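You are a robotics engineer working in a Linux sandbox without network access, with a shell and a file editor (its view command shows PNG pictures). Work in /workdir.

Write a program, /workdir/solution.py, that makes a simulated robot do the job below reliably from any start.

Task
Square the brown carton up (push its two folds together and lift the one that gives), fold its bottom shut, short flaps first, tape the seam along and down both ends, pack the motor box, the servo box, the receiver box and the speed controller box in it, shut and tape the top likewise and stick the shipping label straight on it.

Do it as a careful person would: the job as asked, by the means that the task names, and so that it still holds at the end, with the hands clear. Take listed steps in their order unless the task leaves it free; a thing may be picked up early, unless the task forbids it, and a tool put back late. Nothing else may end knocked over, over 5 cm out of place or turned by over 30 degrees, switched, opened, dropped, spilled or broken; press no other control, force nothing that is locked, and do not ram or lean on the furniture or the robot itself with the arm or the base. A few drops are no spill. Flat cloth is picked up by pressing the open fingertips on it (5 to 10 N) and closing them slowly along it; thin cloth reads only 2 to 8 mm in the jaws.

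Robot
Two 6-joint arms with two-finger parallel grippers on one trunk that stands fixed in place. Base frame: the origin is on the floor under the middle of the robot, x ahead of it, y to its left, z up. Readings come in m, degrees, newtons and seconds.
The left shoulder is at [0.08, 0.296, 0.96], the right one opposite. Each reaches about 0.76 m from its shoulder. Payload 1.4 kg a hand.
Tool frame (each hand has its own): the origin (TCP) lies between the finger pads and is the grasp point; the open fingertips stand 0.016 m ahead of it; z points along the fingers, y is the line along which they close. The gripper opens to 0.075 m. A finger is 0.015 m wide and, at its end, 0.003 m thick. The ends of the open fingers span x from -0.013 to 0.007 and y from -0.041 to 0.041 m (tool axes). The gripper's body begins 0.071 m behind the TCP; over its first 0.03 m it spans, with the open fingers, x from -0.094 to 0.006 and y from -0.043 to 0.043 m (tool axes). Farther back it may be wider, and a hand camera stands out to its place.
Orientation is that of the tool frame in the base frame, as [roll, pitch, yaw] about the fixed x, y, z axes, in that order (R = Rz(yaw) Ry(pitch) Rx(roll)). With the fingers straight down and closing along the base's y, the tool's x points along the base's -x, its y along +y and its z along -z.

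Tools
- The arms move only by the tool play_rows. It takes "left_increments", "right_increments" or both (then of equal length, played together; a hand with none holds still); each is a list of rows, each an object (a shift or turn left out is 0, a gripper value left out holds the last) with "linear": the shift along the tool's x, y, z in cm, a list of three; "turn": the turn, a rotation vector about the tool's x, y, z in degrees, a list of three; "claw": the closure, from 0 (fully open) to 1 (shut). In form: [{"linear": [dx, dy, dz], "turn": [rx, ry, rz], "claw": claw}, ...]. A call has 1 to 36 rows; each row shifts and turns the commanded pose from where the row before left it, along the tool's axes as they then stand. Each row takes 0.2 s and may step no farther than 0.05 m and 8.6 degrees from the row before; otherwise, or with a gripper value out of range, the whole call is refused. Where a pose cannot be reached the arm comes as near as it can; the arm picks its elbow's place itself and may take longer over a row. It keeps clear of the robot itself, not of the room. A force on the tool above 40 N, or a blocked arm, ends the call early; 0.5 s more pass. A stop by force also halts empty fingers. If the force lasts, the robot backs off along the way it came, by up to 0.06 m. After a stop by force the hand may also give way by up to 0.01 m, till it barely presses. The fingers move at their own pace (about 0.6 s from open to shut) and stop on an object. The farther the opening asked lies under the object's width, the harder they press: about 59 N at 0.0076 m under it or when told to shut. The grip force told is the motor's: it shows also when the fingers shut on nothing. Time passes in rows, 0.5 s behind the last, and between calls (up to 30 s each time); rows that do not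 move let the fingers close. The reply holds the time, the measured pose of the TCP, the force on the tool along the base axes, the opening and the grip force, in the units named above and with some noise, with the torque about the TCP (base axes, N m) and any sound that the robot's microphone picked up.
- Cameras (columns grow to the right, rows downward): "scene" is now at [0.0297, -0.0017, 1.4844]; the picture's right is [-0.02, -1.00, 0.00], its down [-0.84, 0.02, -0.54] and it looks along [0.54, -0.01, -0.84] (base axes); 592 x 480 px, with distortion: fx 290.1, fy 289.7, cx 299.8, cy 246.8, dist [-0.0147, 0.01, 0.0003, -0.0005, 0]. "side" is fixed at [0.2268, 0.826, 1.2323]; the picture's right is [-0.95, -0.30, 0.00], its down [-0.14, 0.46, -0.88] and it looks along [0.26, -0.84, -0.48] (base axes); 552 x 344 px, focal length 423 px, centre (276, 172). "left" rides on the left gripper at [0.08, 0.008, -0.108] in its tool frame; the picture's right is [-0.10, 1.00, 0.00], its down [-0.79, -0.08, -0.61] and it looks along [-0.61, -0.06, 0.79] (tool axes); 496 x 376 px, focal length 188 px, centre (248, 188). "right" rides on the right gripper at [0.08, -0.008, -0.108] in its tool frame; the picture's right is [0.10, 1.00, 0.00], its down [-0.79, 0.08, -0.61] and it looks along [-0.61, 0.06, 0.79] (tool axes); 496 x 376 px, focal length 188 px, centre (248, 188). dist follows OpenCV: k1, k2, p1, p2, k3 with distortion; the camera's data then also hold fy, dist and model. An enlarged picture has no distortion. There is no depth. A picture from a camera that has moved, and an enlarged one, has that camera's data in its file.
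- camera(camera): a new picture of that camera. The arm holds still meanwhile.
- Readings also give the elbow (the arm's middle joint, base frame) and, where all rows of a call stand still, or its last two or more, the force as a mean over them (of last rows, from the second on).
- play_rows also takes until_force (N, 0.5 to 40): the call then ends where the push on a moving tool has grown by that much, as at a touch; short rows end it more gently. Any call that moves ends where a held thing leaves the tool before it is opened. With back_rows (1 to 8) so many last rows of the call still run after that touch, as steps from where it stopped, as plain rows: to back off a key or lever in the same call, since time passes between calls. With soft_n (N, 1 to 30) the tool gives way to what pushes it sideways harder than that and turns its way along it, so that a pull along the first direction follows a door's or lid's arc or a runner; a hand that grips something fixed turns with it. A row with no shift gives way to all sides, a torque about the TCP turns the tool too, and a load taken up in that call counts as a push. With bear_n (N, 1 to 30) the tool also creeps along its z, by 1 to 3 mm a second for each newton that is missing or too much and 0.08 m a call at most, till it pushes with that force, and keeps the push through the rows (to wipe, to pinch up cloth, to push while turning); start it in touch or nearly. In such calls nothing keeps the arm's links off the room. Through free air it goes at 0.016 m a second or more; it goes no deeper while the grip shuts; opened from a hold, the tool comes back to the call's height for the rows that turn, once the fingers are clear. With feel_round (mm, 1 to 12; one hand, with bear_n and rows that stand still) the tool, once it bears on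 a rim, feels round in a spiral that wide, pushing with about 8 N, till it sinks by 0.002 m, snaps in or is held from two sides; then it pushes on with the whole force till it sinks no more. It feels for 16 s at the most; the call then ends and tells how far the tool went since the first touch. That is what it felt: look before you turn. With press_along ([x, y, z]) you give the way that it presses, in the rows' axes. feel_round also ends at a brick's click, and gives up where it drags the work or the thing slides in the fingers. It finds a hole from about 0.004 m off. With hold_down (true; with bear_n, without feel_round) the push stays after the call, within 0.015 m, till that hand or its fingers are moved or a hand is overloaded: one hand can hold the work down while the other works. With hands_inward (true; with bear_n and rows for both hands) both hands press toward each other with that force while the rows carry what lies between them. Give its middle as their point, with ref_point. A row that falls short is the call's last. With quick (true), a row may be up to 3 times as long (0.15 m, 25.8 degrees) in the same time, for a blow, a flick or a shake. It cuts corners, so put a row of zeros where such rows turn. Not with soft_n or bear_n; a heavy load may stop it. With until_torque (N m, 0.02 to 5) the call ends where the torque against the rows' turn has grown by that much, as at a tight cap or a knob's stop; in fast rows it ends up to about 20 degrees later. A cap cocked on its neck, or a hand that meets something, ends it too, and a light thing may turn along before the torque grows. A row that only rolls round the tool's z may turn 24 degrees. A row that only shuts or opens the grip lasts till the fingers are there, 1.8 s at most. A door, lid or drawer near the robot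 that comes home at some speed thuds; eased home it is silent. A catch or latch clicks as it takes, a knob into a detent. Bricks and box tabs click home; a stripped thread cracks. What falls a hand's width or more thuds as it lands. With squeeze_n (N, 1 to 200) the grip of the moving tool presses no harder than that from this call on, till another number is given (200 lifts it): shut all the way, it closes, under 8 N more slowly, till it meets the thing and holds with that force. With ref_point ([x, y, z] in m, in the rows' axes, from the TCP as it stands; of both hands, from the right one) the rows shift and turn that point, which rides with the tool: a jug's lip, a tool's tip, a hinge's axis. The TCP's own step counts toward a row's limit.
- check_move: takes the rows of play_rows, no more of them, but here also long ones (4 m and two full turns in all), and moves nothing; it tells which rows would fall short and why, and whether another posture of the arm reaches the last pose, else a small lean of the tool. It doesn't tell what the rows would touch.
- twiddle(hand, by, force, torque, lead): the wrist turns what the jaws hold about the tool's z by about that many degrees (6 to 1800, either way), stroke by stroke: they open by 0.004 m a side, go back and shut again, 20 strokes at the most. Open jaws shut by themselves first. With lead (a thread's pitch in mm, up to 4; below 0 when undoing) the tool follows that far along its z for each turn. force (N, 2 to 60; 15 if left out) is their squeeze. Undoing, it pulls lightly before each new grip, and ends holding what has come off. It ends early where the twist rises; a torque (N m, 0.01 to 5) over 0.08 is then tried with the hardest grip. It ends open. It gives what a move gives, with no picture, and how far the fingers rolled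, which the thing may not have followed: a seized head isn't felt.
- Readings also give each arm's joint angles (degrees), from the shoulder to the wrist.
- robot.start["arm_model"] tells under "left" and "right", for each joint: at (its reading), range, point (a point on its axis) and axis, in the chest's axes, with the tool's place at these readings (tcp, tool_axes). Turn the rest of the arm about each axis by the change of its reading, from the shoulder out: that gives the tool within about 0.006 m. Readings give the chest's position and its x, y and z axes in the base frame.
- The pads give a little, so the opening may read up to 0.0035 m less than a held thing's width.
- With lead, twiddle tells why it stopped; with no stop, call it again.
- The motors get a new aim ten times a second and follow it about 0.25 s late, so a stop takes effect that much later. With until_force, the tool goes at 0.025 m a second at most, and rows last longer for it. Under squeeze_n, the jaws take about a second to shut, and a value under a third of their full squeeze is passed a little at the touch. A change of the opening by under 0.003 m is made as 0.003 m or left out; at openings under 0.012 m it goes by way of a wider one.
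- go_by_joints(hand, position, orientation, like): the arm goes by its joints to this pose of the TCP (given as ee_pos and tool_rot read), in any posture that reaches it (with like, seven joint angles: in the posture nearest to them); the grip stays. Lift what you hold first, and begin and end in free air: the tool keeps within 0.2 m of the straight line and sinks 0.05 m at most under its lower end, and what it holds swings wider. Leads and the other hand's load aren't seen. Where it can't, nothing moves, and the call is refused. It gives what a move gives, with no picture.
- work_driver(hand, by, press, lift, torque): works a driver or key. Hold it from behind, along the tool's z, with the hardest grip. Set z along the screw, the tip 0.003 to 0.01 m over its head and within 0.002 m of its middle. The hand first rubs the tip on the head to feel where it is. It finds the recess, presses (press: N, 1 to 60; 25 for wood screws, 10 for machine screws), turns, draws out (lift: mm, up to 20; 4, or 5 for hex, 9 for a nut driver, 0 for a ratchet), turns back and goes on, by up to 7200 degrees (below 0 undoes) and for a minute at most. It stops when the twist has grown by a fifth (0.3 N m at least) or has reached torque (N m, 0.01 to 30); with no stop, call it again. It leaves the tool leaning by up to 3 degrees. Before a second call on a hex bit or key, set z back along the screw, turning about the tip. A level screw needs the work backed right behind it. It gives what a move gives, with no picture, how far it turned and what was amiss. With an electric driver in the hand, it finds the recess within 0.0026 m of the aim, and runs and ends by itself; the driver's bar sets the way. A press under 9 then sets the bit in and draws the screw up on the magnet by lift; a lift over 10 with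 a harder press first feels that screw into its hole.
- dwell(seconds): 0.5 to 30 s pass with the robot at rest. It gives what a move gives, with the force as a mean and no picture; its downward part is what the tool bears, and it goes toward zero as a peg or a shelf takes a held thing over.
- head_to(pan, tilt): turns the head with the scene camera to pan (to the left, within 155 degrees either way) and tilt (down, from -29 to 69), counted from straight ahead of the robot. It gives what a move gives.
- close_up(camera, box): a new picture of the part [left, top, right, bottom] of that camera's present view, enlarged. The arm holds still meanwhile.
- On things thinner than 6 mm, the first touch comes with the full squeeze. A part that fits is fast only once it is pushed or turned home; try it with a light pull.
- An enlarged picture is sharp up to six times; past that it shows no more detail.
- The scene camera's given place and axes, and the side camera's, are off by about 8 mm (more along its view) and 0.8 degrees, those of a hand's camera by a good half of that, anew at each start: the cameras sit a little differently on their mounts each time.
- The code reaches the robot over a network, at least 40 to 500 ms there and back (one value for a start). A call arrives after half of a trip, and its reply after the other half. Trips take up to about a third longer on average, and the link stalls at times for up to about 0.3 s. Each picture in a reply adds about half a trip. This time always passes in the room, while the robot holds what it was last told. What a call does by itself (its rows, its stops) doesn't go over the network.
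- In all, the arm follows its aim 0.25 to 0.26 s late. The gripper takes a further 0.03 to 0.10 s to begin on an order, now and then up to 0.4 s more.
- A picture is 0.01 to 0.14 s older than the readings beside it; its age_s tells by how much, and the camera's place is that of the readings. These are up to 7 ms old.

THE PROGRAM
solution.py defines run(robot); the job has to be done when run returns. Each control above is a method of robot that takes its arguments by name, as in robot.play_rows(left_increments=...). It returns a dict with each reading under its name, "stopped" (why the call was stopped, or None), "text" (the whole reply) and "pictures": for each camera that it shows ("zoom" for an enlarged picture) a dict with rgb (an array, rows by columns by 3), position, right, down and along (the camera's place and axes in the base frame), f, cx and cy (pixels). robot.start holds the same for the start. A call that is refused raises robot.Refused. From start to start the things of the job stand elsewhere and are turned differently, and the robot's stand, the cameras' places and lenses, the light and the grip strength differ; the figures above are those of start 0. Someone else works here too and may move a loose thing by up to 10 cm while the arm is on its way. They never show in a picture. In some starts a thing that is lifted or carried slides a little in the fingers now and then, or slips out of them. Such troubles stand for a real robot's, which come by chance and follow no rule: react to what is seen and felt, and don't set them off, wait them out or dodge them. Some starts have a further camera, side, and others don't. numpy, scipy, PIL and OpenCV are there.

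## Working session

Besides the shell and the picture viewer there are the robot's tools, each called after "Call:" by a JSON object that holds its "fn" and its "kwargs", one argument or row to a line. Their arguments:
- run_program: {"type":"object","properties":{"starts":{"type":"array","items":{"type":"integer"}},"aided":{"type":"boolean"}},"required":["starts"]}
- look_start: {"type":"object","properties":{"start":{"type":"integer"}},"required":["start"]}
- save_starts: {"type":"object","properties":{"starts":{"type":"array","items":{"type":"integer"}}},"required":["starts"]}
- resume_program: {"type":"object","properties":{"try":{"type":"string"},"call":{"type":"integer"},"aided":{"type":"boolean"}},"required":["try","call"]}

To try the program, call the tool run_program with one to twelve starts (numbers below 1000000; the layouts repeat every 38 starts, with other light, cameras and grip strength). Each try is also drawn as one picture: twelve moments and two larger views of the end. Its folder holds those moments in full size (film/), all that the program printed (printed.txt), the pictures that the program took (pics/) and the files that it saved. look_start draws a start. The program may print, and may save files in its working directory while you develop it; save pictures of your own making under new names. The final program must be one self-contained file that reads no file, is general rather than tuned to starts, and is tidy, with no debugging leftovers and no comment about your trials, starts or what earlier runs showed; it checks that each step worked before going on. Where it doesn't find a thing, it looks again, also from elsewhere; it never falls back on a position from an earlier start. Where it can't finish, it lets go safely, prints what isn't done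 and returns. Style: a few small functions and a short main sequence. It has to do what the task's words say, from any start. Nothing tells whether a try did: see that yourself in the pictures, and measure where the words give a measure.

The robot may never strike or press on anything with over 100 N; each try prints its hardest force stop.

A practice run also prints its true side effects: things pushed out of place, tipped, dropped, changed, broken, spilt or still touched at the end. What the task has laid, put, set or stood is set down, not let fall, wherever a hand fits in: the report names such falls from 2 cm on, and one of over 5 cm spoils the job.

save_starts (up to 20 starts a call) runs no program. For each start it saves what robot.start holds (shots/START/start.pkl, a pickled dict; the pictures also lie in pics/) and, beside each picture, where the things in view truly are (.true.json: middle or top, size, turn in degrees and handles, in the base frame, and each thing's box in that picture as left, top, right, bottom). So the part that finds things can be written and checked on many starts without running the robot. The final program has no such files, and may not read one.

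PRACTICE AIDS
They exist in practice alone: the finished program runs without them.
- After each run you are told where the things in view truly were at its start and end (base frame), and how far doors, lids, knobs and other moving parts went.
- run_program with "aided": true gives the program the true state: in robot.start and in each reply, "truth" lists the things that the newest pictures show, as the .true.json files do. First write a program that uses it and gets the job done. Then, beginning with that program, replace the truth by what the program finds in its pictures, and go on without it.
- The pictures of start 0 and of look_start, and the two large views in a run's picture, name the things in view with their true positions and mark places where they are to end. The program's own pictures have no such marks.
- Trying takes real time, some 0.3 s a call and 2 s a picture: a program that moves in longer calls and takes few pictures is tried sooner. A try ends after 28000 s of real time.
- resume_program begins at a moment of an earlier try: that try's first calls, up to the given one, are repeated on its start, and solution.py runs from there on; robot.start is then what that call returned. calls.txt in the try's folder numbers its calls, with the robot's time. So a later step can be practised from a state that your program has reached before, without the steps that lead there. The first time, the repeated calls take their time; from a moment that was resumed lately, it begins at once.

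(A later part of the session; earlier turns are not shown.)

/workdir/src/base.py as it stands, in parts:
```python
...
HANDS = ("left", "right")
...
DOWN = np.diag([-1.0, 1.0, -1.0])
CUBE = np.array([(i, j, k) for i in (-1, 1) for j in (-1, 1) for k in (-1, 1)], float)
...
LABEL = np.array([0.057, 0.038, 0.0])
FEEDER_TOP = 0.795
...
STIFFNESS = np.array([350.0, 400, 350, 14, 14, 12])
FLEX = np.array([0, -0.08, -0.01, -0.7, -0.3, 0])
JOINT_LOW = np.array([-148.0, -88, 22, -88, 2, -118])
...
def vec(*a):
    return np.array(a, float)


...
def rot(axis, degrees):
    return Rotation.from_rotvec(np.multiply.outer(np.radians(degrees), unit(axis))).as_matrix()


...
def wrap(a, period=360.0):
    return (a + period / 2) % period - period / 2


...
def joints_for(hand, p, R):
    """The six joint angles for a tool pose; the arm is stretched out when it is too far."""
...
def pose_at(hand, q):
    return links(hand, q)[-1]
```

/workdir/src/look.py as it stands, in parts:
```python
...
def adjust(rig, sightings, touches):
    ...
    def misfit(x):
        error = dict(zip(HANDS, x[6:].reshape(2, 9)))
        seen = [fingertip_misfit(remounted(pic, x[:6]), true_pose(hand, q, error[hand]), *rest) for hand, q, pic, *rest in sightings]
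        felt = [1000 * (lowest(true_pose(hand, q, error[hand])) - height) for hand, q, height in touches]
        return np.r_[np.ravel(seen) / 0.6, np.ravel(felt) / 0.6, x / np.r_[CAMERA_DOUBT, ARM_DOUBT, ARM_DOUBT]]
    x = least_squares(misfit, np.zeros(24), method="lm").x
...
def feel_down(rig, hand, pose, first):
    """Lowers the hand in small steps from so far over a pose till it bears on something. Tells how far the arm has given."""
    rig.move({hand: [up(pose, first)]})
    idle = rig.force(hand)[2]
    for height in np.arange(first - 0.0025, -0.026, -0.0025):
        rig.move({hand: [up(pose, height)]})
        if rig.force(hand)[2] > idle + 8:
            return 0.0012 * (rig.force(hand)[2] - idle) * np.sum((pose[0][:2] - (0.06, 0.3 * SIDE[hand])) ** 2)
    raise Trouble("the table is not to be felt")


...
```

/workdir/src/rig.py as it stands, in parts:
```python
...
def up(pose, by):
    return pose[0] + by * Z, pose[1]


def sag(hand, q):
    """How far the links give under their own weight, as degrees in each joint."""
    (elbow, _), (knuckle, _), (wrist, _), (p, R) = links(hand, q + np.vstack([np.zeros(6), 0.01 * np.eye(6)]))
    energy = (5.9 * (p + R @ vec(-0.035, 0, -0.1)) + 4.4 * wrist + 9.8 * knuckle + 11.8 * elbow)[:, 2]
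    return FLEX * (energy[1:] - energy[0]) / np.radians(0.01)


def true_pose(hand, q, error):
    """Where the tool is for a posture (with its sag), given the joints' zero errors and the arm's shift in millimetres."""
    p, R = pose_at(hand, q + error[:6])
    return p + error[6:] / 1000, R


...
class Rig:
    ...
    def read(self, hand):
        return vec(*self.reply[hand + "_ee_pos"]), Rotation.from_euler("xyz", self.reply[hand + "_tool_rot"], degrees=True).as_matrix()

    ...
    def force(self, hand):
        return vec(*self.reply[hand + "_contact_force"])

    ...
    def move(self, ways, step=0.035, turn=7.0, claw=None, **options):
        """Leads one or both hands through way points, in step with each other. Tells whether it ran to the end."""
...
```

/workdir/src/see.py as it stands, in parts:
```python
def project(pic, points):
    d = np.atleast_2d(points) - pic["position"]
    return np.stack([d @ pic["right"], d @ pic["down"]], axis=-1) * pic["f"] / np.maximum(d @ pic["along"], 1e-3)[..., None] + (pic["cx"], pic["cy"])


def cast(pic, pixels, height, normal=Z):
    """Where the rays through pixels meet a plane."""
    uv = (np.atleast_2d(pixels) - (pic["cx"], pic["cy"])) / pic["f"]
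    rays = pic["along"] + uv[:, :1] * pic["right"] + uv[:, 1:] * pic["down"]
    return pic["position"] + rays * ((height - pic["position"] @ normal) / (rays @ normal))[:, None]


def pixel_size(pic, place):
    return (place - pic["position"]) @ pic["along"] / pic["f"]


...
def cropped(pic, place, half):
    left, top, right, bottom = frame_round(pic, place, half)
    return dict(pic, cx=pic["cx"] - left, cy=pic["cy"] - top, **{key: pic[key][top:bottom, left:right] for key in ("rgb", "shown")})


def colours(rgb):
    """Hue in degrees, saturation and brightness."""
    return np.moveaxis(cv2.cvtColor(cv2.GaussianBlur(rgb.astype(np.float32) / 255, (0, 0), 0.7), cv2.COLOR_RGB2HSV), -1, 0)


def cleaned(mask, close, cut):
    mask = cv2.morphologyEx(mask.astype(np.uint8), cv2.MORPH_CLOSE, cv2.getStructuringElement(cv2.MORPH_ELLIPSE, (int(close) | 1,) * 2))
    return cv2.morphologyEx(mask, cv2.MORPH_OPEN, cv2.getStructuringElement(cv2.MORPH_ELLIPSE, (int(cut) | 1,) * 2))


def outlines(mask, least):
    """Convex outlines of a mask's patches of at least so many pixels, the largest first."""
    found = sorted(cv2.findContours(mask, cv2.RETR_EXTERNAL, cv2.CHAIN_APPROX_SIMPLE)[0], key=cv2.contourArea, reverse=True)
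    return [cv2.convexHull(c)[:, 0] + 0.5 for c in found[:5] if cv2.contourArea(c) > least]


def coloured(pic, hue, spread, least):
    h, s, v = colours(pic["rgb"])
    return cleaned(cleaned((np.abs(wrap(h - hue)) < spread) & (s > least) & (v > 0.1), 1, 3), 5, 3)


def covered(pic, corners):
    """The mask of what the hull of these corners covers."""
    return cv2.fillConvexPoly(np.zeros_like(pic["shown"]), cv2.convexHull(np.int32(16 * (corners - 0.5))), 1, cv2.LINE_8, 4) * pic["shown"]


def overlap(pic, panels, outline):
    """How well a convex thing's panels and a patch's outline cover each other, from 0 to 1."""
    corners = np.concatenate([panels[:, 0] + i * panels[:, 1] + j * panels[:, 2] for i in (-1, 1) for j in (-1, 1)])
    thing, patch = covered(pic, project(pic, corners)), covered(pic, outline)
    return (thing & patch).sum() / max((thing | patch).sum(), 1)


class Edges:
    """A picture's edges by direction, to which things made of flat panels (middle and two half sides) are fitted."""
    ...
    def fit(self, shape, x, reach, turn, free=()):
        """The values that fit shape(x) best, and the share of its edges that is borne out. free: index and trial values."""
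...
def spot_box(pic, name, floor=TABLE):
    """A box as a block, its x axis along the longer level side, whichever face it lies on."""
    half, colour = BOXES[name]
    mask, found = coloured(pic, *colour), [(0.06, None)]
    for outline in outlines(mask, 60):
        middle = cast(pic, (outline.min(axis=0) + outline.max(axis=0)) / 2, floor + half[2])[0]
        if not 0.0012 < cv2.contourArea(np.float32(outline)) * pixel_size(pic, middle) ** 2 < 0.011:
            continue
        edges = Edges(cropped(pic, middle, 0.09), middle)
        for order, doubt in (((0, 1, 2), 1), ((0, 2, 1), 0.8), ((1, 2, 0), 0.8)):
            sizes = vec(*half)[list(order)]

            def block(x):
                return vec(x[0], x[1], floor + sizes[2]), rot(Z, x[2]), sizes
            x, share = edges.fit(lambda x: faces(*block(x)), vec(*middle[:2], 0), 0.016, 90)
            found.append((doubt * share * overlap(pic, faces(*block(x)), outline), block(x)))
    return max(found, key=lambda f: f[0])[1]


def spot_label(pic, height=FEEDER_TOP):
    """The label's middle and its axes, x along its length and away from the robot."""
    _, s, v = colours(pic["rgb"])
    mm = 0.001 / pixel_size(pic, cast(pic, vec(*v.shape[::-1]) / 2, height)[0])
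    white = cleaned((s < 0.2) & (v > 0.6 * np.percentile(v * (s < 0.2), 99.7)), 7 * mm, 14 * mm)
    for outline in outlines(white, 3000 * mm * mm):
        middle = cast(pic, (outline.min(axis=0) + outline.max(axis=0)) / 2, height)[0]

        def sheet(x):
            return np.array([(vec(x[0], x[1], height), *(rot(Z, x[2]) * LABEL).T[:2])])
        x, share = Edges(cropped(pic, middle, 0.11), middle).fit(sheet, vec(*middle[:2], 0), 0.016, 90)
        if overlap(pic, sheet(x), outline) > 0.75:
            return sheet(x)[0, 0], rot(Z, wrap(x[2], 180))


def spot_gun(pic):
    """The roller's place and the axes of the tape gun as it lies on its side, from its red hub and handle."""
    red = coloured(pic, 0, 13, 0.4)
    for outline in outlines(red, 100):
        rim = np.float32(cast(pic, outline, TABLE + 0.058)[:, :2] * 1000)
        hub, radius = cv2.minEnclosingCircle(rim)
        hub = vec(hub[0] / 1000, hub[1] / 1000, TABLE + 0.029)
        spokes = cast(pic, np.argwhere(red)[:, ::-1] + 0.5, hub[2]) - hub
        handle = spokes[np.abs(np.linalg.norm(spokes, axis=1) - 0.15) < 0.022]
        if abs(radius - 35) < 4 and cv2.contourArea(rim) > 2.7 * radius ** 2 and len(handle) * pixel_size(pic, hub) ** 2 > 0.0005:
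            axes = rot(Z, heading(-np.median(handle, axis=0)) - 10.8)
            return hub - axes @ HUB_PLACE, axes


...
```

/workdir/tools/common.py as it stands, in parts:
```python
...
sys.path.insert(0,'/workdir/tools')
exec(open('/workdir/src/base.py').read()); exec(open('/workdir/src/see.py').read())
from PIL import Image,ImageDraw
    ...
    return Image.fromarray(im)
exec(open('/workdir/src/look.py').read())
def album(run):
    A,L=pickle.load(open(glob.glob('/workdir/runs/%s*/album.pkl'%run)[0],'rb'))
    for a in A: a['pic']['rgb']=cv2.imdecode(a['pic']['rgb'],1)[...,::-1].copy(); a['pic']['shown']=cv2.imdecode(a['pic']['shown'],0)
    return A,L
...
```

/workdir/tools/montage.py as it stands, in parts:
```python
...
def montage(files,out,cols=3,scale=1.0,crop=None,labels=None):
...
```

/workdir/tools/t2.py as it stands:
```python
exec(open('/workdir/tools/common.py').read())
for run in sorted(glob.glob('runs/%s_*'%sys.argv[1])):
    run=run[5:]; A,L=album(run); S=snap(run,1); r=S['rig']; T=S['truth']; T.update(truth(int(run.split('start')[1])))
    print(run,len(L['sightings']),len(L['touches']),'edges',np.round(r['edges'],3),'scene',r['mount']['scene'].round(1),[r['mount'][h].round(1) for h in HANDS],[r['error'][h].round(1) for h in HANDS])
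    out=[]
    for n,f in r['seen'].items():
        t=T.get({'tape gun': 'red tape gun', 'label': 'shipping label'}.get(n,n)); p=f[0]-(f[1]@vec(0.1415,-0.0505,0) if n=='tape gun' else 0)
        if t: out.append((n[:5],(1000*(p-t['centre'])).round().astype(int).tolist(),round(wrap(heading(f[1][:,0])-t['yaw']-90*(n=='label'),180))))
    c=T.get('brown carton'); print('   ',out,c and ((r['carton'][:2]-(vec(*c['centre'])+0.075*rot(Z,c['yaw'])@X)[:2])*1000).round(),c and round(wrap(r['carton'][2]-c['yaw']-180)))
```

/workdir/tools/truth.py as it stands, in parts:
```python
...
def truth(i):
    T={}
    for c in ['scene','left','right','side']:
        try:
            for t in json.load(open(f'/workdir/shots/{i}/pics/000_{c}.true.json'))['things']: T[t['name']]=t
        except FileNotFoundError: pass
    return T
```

View /workdir/start0/pics/000_scene.png

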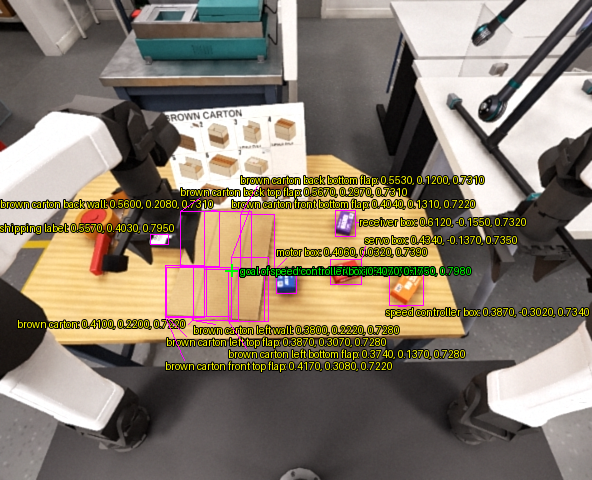

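```bash
cd /workdir && cat tools/cal10.py; cat tools/truth.py tools/lay.py tools/montage.py tools/show.sh; ls runs | tail -12; ls runs/077_start35 runs/077_start15; cat runs/077_start35/printed.txt | head -40
```

```text
exec(open('/workdir/tools/common.py').read())
F0=FLEX.copy(); DATA=[]
def grav(h,q):
    global FLEX
    FLEX=np.ones(6); g=sag(h,q); FLEX=F0; return g
def unsag(h,q):
    r=q.copy()
    for _ in range(3): r=q-sag(h,r)
    return r,grav(h,r)
for run in sorted(glob.glob('runs/077_*')):
    run=run[5:]; A,L=album(run); S=snap(run,1); r=S['rig']; T=S['truth']; T.update(truth(int(run.split('start')[1])))
    pic=A[-2]['pic']; raw=dict(pic,**{k:S['view'][k] for k in ('position',)}); m=r['mount']['scene']; Rm=Rotation.from_rotvec(m[:3],degrees=True).as_matrix()
    raw.update({k:Rm.T@pic[k] for k in ('right','down','along')})
    an=[]
    for n,f in r['seen'].items():
        t=T.get({'label':'shipping label'}.get(n,n))
        if t and np.linalg.norm(f[0]-t['centre'])<0.04 and abs(f[0][2]-t['centre'][2])<0.002: an.append((project(pic,f[0])[0],vec(*t['centre'])))
    c=T.get('brown carton')
    if c:
        for d in (-0.15,0.15): an.append((project(pic,vec(*r['carton'][:2],0.728)+d*rot(Z,r['carton'][2])@X)[0],vec(*c['centre'][:2],0.728)+(0.075-d)*rot(Z,c['yaw'])@X))
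    DATA.append(dict(run=run,raw=raw,an=an,S=[(h,*unsag(h,q),p,g,u) for h,q,p,g,u in L['sightings']],T=[(h,*unsag(h,q),z) for h,q,z in L['touches']]))
def res(D,v,x,parts=False):
    global FINGER
    FF=FINGER; FINGER=FF+v[6:9]/1000
    e=dict(zip(HANDS,x[6:24].reshape(2,9)))
    seen=np.ravel([fingertip_misfit(remounted(p,x[:6]),true_pose(h,q+v[:6]*g,e[h]),gap,u) for h,q,g,p,gap,u in D['S']])
    felt=np.array([1000*(lowest(true_pose(h,q+v[:6]*g,e[h]))-z) for h,q,g,z in D['T']]); FINGER=FF
    cam=remounted(D['raw'],x[:6]); an=np.ravel([(cast(cam,u,P[2])[0]-P)[:2]*1000 for u,P in D['an']])
    if parts: return seen,felt,an
    return np.r_[seen/0.5,felt/0.6,an/1.0,x/np.r_[CAMERA_DOUBT,ARM_DOUBT*1.3,ARM_DOUBT*1.3]]
N=len(DATA); v=np.r_[F0,0,0,0]; Xs=[np.zeros(24) for _ in DATA]; sig=np.r_[0.01,1,1,3,3,0.01,3,1,3]
for it in range(4):
    J=[];r=[]
    for i,D in enumerate(DATA):
        r0=res(D,v,Xs[i]); Jv=np.column_stack([(res(D,v+0.01*d,Xs[i])-r0)/0.01 for d in np.eye(9)]); Jx=np.column_stack([(res(D,v,Xs[i]+0.01*d)-r0)/0.01 for d in np.eye(24)])
        J.append(np.hstack([Jv]+[Jx*(k==i) for k in range(N)])); r.append(r0)
    J.append(np.eye(9,9+24*N)/sig[:,None]); r.append(v/sig); J=np.vstack(J); r=np.concatenate(r); dx=np.zeros(J.shape[1])
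    for k in range(10):
        w=1/np.sqrt(1+((r+J@dx)/2)**2*(k>0)); dx=-np.linalg.solve(J.T@(J*w[:,None]),J.T@(w*r))
    v=v+dx[:9]; Xs=[x+dx[9+24*i:][:24] for i,x in enumerate(Xs)]
print(v.round(3),np.sqrt(np.diag(np.linalg.inv(J.T@J)))[:9].round(3))
for D,x in zip(DATA,Xs):
    s,f,a=res(D,v,x,True); E=[]
    for i,h in enumerate(HANDS):
        q=joints_for(h,vec(0.42,0.2*SIDE[h],0.78),DOWN); E.append((1000*(true_pose(h,q+v[:6]*grav(h,q),x[6+9*i:15+9*i])[0]-pose_at(h,q)[0])).round())
    print(D['run'],x[:6].round(1),x[6:15].round(1),x[15:].round(1),'\n     ',s.std().round(2),f.round(1),a.std().round(1),*E)
import json
def truth(i):
    T={}
    for c in ['scene','left','right','side']:
        try:
            for t in json.load(open(f'/workdir/shots/{i}/pics/000_{c}.true.json'))['things']: T[t['name']]=t
        except FileNotFoundError: pass
    return T
exec(open('/workdir/tools/common.py').read())
ims=[]
for i in range(38):
    pic=start(i)['pictures']['scene']; o=ortho(pic,x0=0.15,x1=0.9,y0=-0.6,y1=0.8,res=0.0045).copy()
    for x in (0.25,0.35,0.45,0.55): cv2.line(o,(int((0.8-0.25)/0.0045),int((0.9-x)/0.0045)),(int((0.8+0.15)/0.0045),int((0.9-x)/0.0045)),(0,255,0),1)
    cv2.putText(o,str(i),(3,14),0,0.5,(255,255,0),2); ims.append(o)
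ims+= [ims[0]*0]*2
Image.fromarray(np.vstack([np.hstack(ims[k:k+5]) for k in range(0,40,5)])).save('v/b.png')
import sys
from PIL import Image, ImageDraw
def montage(files,out,cols=3,scale=1.0,crop=None,labels=None):
    ims=[Image.open(f).convert('RGB') if isinstance(f,str) else f for f in files]
    if crop: ims=[i.crop(crop) for i in ims]
    ims=[i.resize((int(i.width*scale),int(i.height*scale)),Image.LANCZOS) for i in ims]
    w=max(i.width for i in ims);h=max(i.height for i in ims)
    rows=(len(ims)+cols-1)//cols
    M=Image.new('RGB',(w*cols,h*rows))
    for k,i in enumerate(ims):
        M.paste(i,((k%cols)*w,(k//cols)*h))
        t=labels[k] if labels else (files[k][-28:] if isinstance(files[k],str) else str(k))
        d=ImageDraw.Draw(M); d.rectangle([(k%cols)*w,(k//cols)*h,(k%cols)*w+6*len(t)+4,(k//cols)*h+12],fill='black'); d.text(((k%cols)*w+2,(k//cols)*h),t,fill='yellow')
    M.save(out)
if __name__=='__main__':
    montage(sys.argv[4:],sys.argv[1],int(sys.argv[2]),float(sys.argv[3]))
#!/bin/bash
# show.sh cols scale [first] [count] : montage of the newest run's own pictures
cd /workdir; R=${RUN:-$(ls -d runs/* | sort | tail -1)}; rm -f v/b.png
python3 tools/montage.py v/b.png $1 $2 $(ls $R/pics/*.png | grep -v '/000_' | tail -n +${3:-1} | head -${4:-100}) 2>&1 | tail -1
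075_start0
075_start15
075_start22
075_start29
075_start35
075_start9
076_start29
077_start0
077_start15
077_start22
077_start29
077_start35
runs/077_start15:
album.pkl
calls.txt
film
film.png
pics
printed.txt
snap01.pkl
solution.py

runs/077_start35:
album.pkl
calls.txt
film
film.png
pics
printed.txt
solution.py
   #80 calibrate stopped in row 3 (left hand): the arm was blocked (hand on something outside); the commanded pose is now the measured one
   #81 calibrate stopped in row 4 (left hand): the force on the tool passed its limit at 51 N (the readings are from after the stop); the commanded
   #82 calibrate stopped in row 4 (left hand): the force on the tool passed its limit at 49 N (the readings are from after the stop); the commanded
   #83 calibrate stopped in row 4 (left hand): the force on the tool passed its limit at 49 N (the readings are from after the stop); the commanded
   #84 calibrate stopped in row 3 (left hand): the force on the tool passed its limit at 48 N (the readings are from after the stop); the commanded
   #85 calibrate stopped in row 3 (left hand): the force on the tool passed its limit at 45 N (the readings are from after the stop); the commanded
   #86 calibrate stopped in row 3 (left hand): the force on the tool passed its limit at 47 N (the readings are from after the stop); the commanded
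   #87 calibrate stopped in row 3 (left hand): the force on the tool passed its limit at 46 N (the readings are from after the stop); the commanded
   #88 calibrate stopped in row 3 (left hand): the force on the tool passed its limit at 50 N (the readings are from after the stop); the commanded
   #89 calibrate stopped in row 4 (left hand): the force on the tool passed its limit at 49 N (the readings are from after the stop); the commanded
   #90 calibrate stopped in row 4 (left hand): the force on the tool passed its limit at 51 N (the readings are from after the stop); the commanded
   #91 calibrate stopped in row 4 (left hand): the force on the tool passed its limit at 53 N (the readings are from after the stop); the commanded
   #92 calibrate stopped in row 4 (left hand): the force on the tool passed its limit at 44 N (the readings are from after the stop); the commanded
   #93 calibrate stopped in row 4 (left hand): the force on the tool passed its limit at 52 N (the readings are from after the stop); the commanded
FAILED in calibrate call 140 File "solution.py", line 391, in spot_label | File "solution.py", line 276, in __init__ | File "solution.py", line 275, in blurred
```

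```bash
cd /workdir && sed -i "s/for run in sorted(glob.glob('runs\/077_\*')):/for run in [r for r in sorted(glob.glob('runs\/077_*')) if glob.glob(r+'\/snap01.pkl')]:/" tools/cal10.py && sed -i "s/for run in sorted(glob.glob('runs\/%s_\*'%sys.argv\[1\])):/for run in [r for r in sorted(glob.glob('runs\/%s_*'%sys.argv[1])) if glob.glob(r+'\/snap01.pkl')]:/" tools/t2.py && time python3 tools/cal10.py; python3 - <<'E'
exec(open('/workdir/tools/common.py').read())
A,L=album('077_start35')
print([(a['call'],a['camera'],a['pic']['rgb'].shape) for a in A if a['call']>50])
ims=[Image.fromarray(a['pic']['rgb']) for a in A if a['call']>50][-12:]
montage(ims[-8:],'v/b.png',4,0.5)
E
```

```text
[ 0.    -0.052 -0.007 -0.511  0.164  0.    -0.091  0.028 -0.182] [0.01  0.01  0.017 0.106 0.268 0.01  0.101 0.053 0.21 ]
077_start0 [ -0.    0.5   0.3  24.2   3.8 -15.3] [-0.3 -0.4  0.3  1.7 -0.2  0.9 11.1  0.4 -0.4] [ 1.4 -0.2  0.   2.   3.3  2.2 13.2 -0.4 -0.4] 
      0.84 [ 0.5 -0.1  1.2 -0.2] 1.2 [ 2.  4. -1.] [ 4. -2. -1.]
077_start15 [-0.5  0.5  0.6 10.3  3.2 -0.1] [ 0.6 -0.1 -0.3 -1.5  1.9 -1.4 -3.8 -2.6  1.5] [-0.1 -0.4 -0.1 -1.2  0.4  1.1 -2.8 -0.2  0.1] 
      0.79 [ 0.6 -0.8  0.5  1. ] 1.5 [ 3. -2. -2.] [ 3. -0. -1.]
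077_start22 [ 0.5  1.4 -0.1 15.6  7.3 12.1] [ 0.2 -0.2  0.8  0.   1.2  0.2  7.5 -1.9  3.7] [-0.2  0.1  0.8  2.1  0.8 -0.1 16.   3.5  4.6] 
      0.62 [ 0.9 -0.3  2.2 -1.2] 1.6 [ 2.  2. -1.] [ 2. -4.  0.]
077_start29 [-0.1  1.5 -0.2 11.6 -2.1 23.6] [ 0.3 -0.4  0.3  3.8 -0.1  2.1 21.   4.6 -2.6] [ 0.3 -0.2 -0.3 -1.7  1.1  1.6 -6.1 -0.2  0.8] 
      1.03 [-0.2  0.6  0.8 -0.5] 1.9 [ 3.  5. -1.] [ 2.  2. -2.]
[(52, 'scene', (483, 592, 3)), (54, 'scene', (483, 592, 3)), (56, 'scene', (483, 592, 3)), (58, 'scene', (483, 592, 3)), (61, 'scene', (483, 592, 3)), (62, 'scene', (483, 592, 3)), (63, 'scene', (483, 592, 3)), (64, 'scene', (483, 592, 3)), (131, 'scene', (483, 592, 3)), (132, 'scene', (483, 592, 3)), (133, 'scene', (483, 592, 3)), (134, 'scene', (483, 592, 3)), (135, 'scene', (483, 592, 3)), (136, 'scene', (483, 592, 3)), (137, 'scene', (483, 592, 3)), (139, 'left', (376, 496, 3))]
real	0m3.813s
user	0m4.009s
sys	0m0.202s
```

View /workdir/v/b.png

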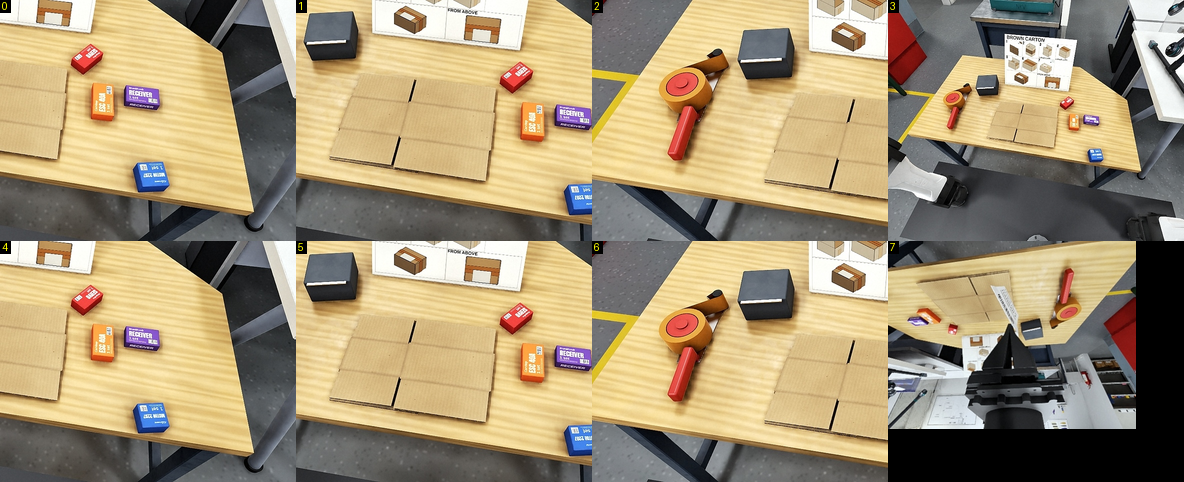

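```bash
cd /workdir && python3 - <<'E'
import re
s=open('src/see.py').read()
old=s[s.index('def spot_label'):s.index('def spot_gun')]
new='''def spot_label(pic, height=FEEDER_TOP):
    """The label's middle and its axes, x along its length and away from the robot."""
    _, s, v = colours(pic["rgb"])
    paper = (s < 0.2) & (v > 0.6 * np.percentile(v * (s < 0.2), 99.7))
    mm = 0.001 / np.clip(pixel_size(pic, cast(pic, vec(*v.shape[::-1]) / 2, height)[0]), 0.0002, 0.003)

    def sheet(x):
        return np.array([(vec(x[0], x[1], height), *(rot(Z, x[2]) * LABEL).T[:2])])
    for outline in outlines(cleaned(paper, 7 * mm, 14 * mm), 3000 * mm * mm):
        rim = cast(pic, outline, height)
        if whole(pic, outline) and 0.006 < cv2.contourArea(np.float32(rim[:, :2])) < 0.011:
            middle = (rim.min(axis=0) + rim.max(axis=0)) / 2
            x, _ = Edges(cropped(pic, middle, 0.11), middle).fit(sheet, vec(*middle[:2], 0), 0.016, 90)
            place, axes = sheet(x)[0, 0], rot(Z, wrap(x[2], 180))
            beside = covered(pic, project(pic, place + CUBE * (0.035, 0.05, 0) @ axes.T)) > covered(pic, project(pic, place + CUBE * (0.06, 0.043, 0) @ axes.T))
            if overlap(pic, sheet(x), outline) > 0.75 and paper[beside].sum() < 0.15 * beside.sum():
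                return place, axes


'''
s=s.replace(old,new)
s=s.replace('''def coloured(pic''','''def whole(pic, outline):
    """Whether a patch stays clear of the picture's borders."""
    return outline.min() > 2 and (outline.max(axis=0) < vec(*pic["shown"].shape[::-1]) - 2).all()


def coloured(pic''')
s=s.replace('''        if not 0.0012 < cv2.contourArea(np.float32(outline)) * pixel_size(pic, middle) ** 2 < 0.011:''','''        if not whole(pic, outline) or not 0.0012 < cv2.contourArea(np.float32(outline)) * pixel_size(pic, middle) ** 2 < 0.011:''')
open('src/see.py','w').write(s)
s=open('src/base.py').read()
s=s.replace("FLEX = np.array([0, -0.08, -0.01, -0.7, -0.3, 0])","FLEX = np.array([0, -0.055, -0.008, -0.5, 0, 0])")
open('src/base.py','w').write(s)
s=open('src/look.py').read()
s=s.replace('''        return np.r_[np.ravel(seen) / 0.6, np.ravel(felt) / 0.6, x''','''        usual = [1000 * (true_pose(hand, q + sag(hand, q), error[hand])[0] - pose_at(hand, q)[0]) - USUAL_SHIFT for hand in HANDS for q in [USUAL]]
        return np.r_[np.ravel(seen) / 0.6, np.ravel(felt) / 0.6, np.ravel(usual) / 2.5, x''')
s=s.replace('''    rig.move({hand: [up(pose, first)]})
    idle = rig.force(hand)[2]
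    for height in np.arange(first - 0.0025, -0.026, -0.0025):
        rig.move({hand: [up(pose, height)]})
        if rig''','''    rig.move({hand: [up(pose, first)]})
    idle = rig.force(hand)[2]
    for height in np.arange(first - 0.0025, -0.026, -0.0025):
        if rig.reply["stopped"]:
            break
        rig.move({hand: [up(pose, height)]})
        if rig''')
open('src/look.py','w').write(s)
E
python3 - <<'E'
exec(open('/workdir/tools/common.py').read())
print(joints_for('left',vec(0.42,0.2,0.78),DOWN),joints_for('right',vec(0.42,-0.2,0.78),DOWN))
import time
for run in sorted(glob.glob('runs/07[57]_*')):
    run=run[5:]
    try: A,L=album(run)
    except Exception as e: print(run,e); continue
    T=truth(int(run.split('start')[1])); t=T.get('shipping label'); out=[]
    for a in A:
        if a['camera']=='scene' and a['call']>55 and pixel_size(a['pic'],vec(0.5,0.1,0.72))>0.0008:
            f=spot_label(a['pic']); out.append(None if f is None else (f[0]*1000).round().astype(int).tolist()[:2])
    print(run,t and t['centre'],out)
E
```

```text
[13.9027 43.3168 91.9397 44.7435 90.     13.9027] [13.9027 43.3168 91.9397 44.7435 90.     13.9027]
075_start0 [0.557, 0.403, 0.795] [None, [542, 395], [542, 396], None, None, [540, 393], [541, 393], None]
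075_start15 [0.555, 0.377, 0.795] [None, [549, 372], [549, 372], None, None, [551, 373], [552, 374], None]
075_start22 [0.639, 0.317, 0.795] [None, [608, 308], [606, 308], None, None, [615, 311], [615, 312], None]
075_start29 [0.61, 0.43, 0.795] [None, [580, 420], [581, 421], None, None, [587, 425], [587, 426], None]
075_start35 [0.61, 0.43, 0.795] [None, [597, 431], [596, 431], None, None, [604, 435], [604, 435], None]
075_start9 [0.581, 0.342, 0.795] [None, [561, 330], [561, 330], None, None, [568, 333], [568, 333], None]
077_start0 [0.557, 0.403, 0.795] [None, [544, 397], [545, 397], None, None, [540, 393], [540, 393], None]
077_start15 [0.555, 0.377, 0.795] [None, [549, 372], [549, 372], None, None, [551, 373], [550, 373], None]
077_start22 [0.639, 0.317, 0.795] [None, [609, 307], [610, 306], None, None, [619, 311], [618, 311], None]
077_start29 [0.61, 0.43, 0.795] [None, [585, 422], [585, 422], None, None, [595, 429], [595, 429], None]
077_start35 [0.61, 0.43, 0.795] [None, [597, 432], [598, 432], None, None, None, None, None, None, None, None]
```

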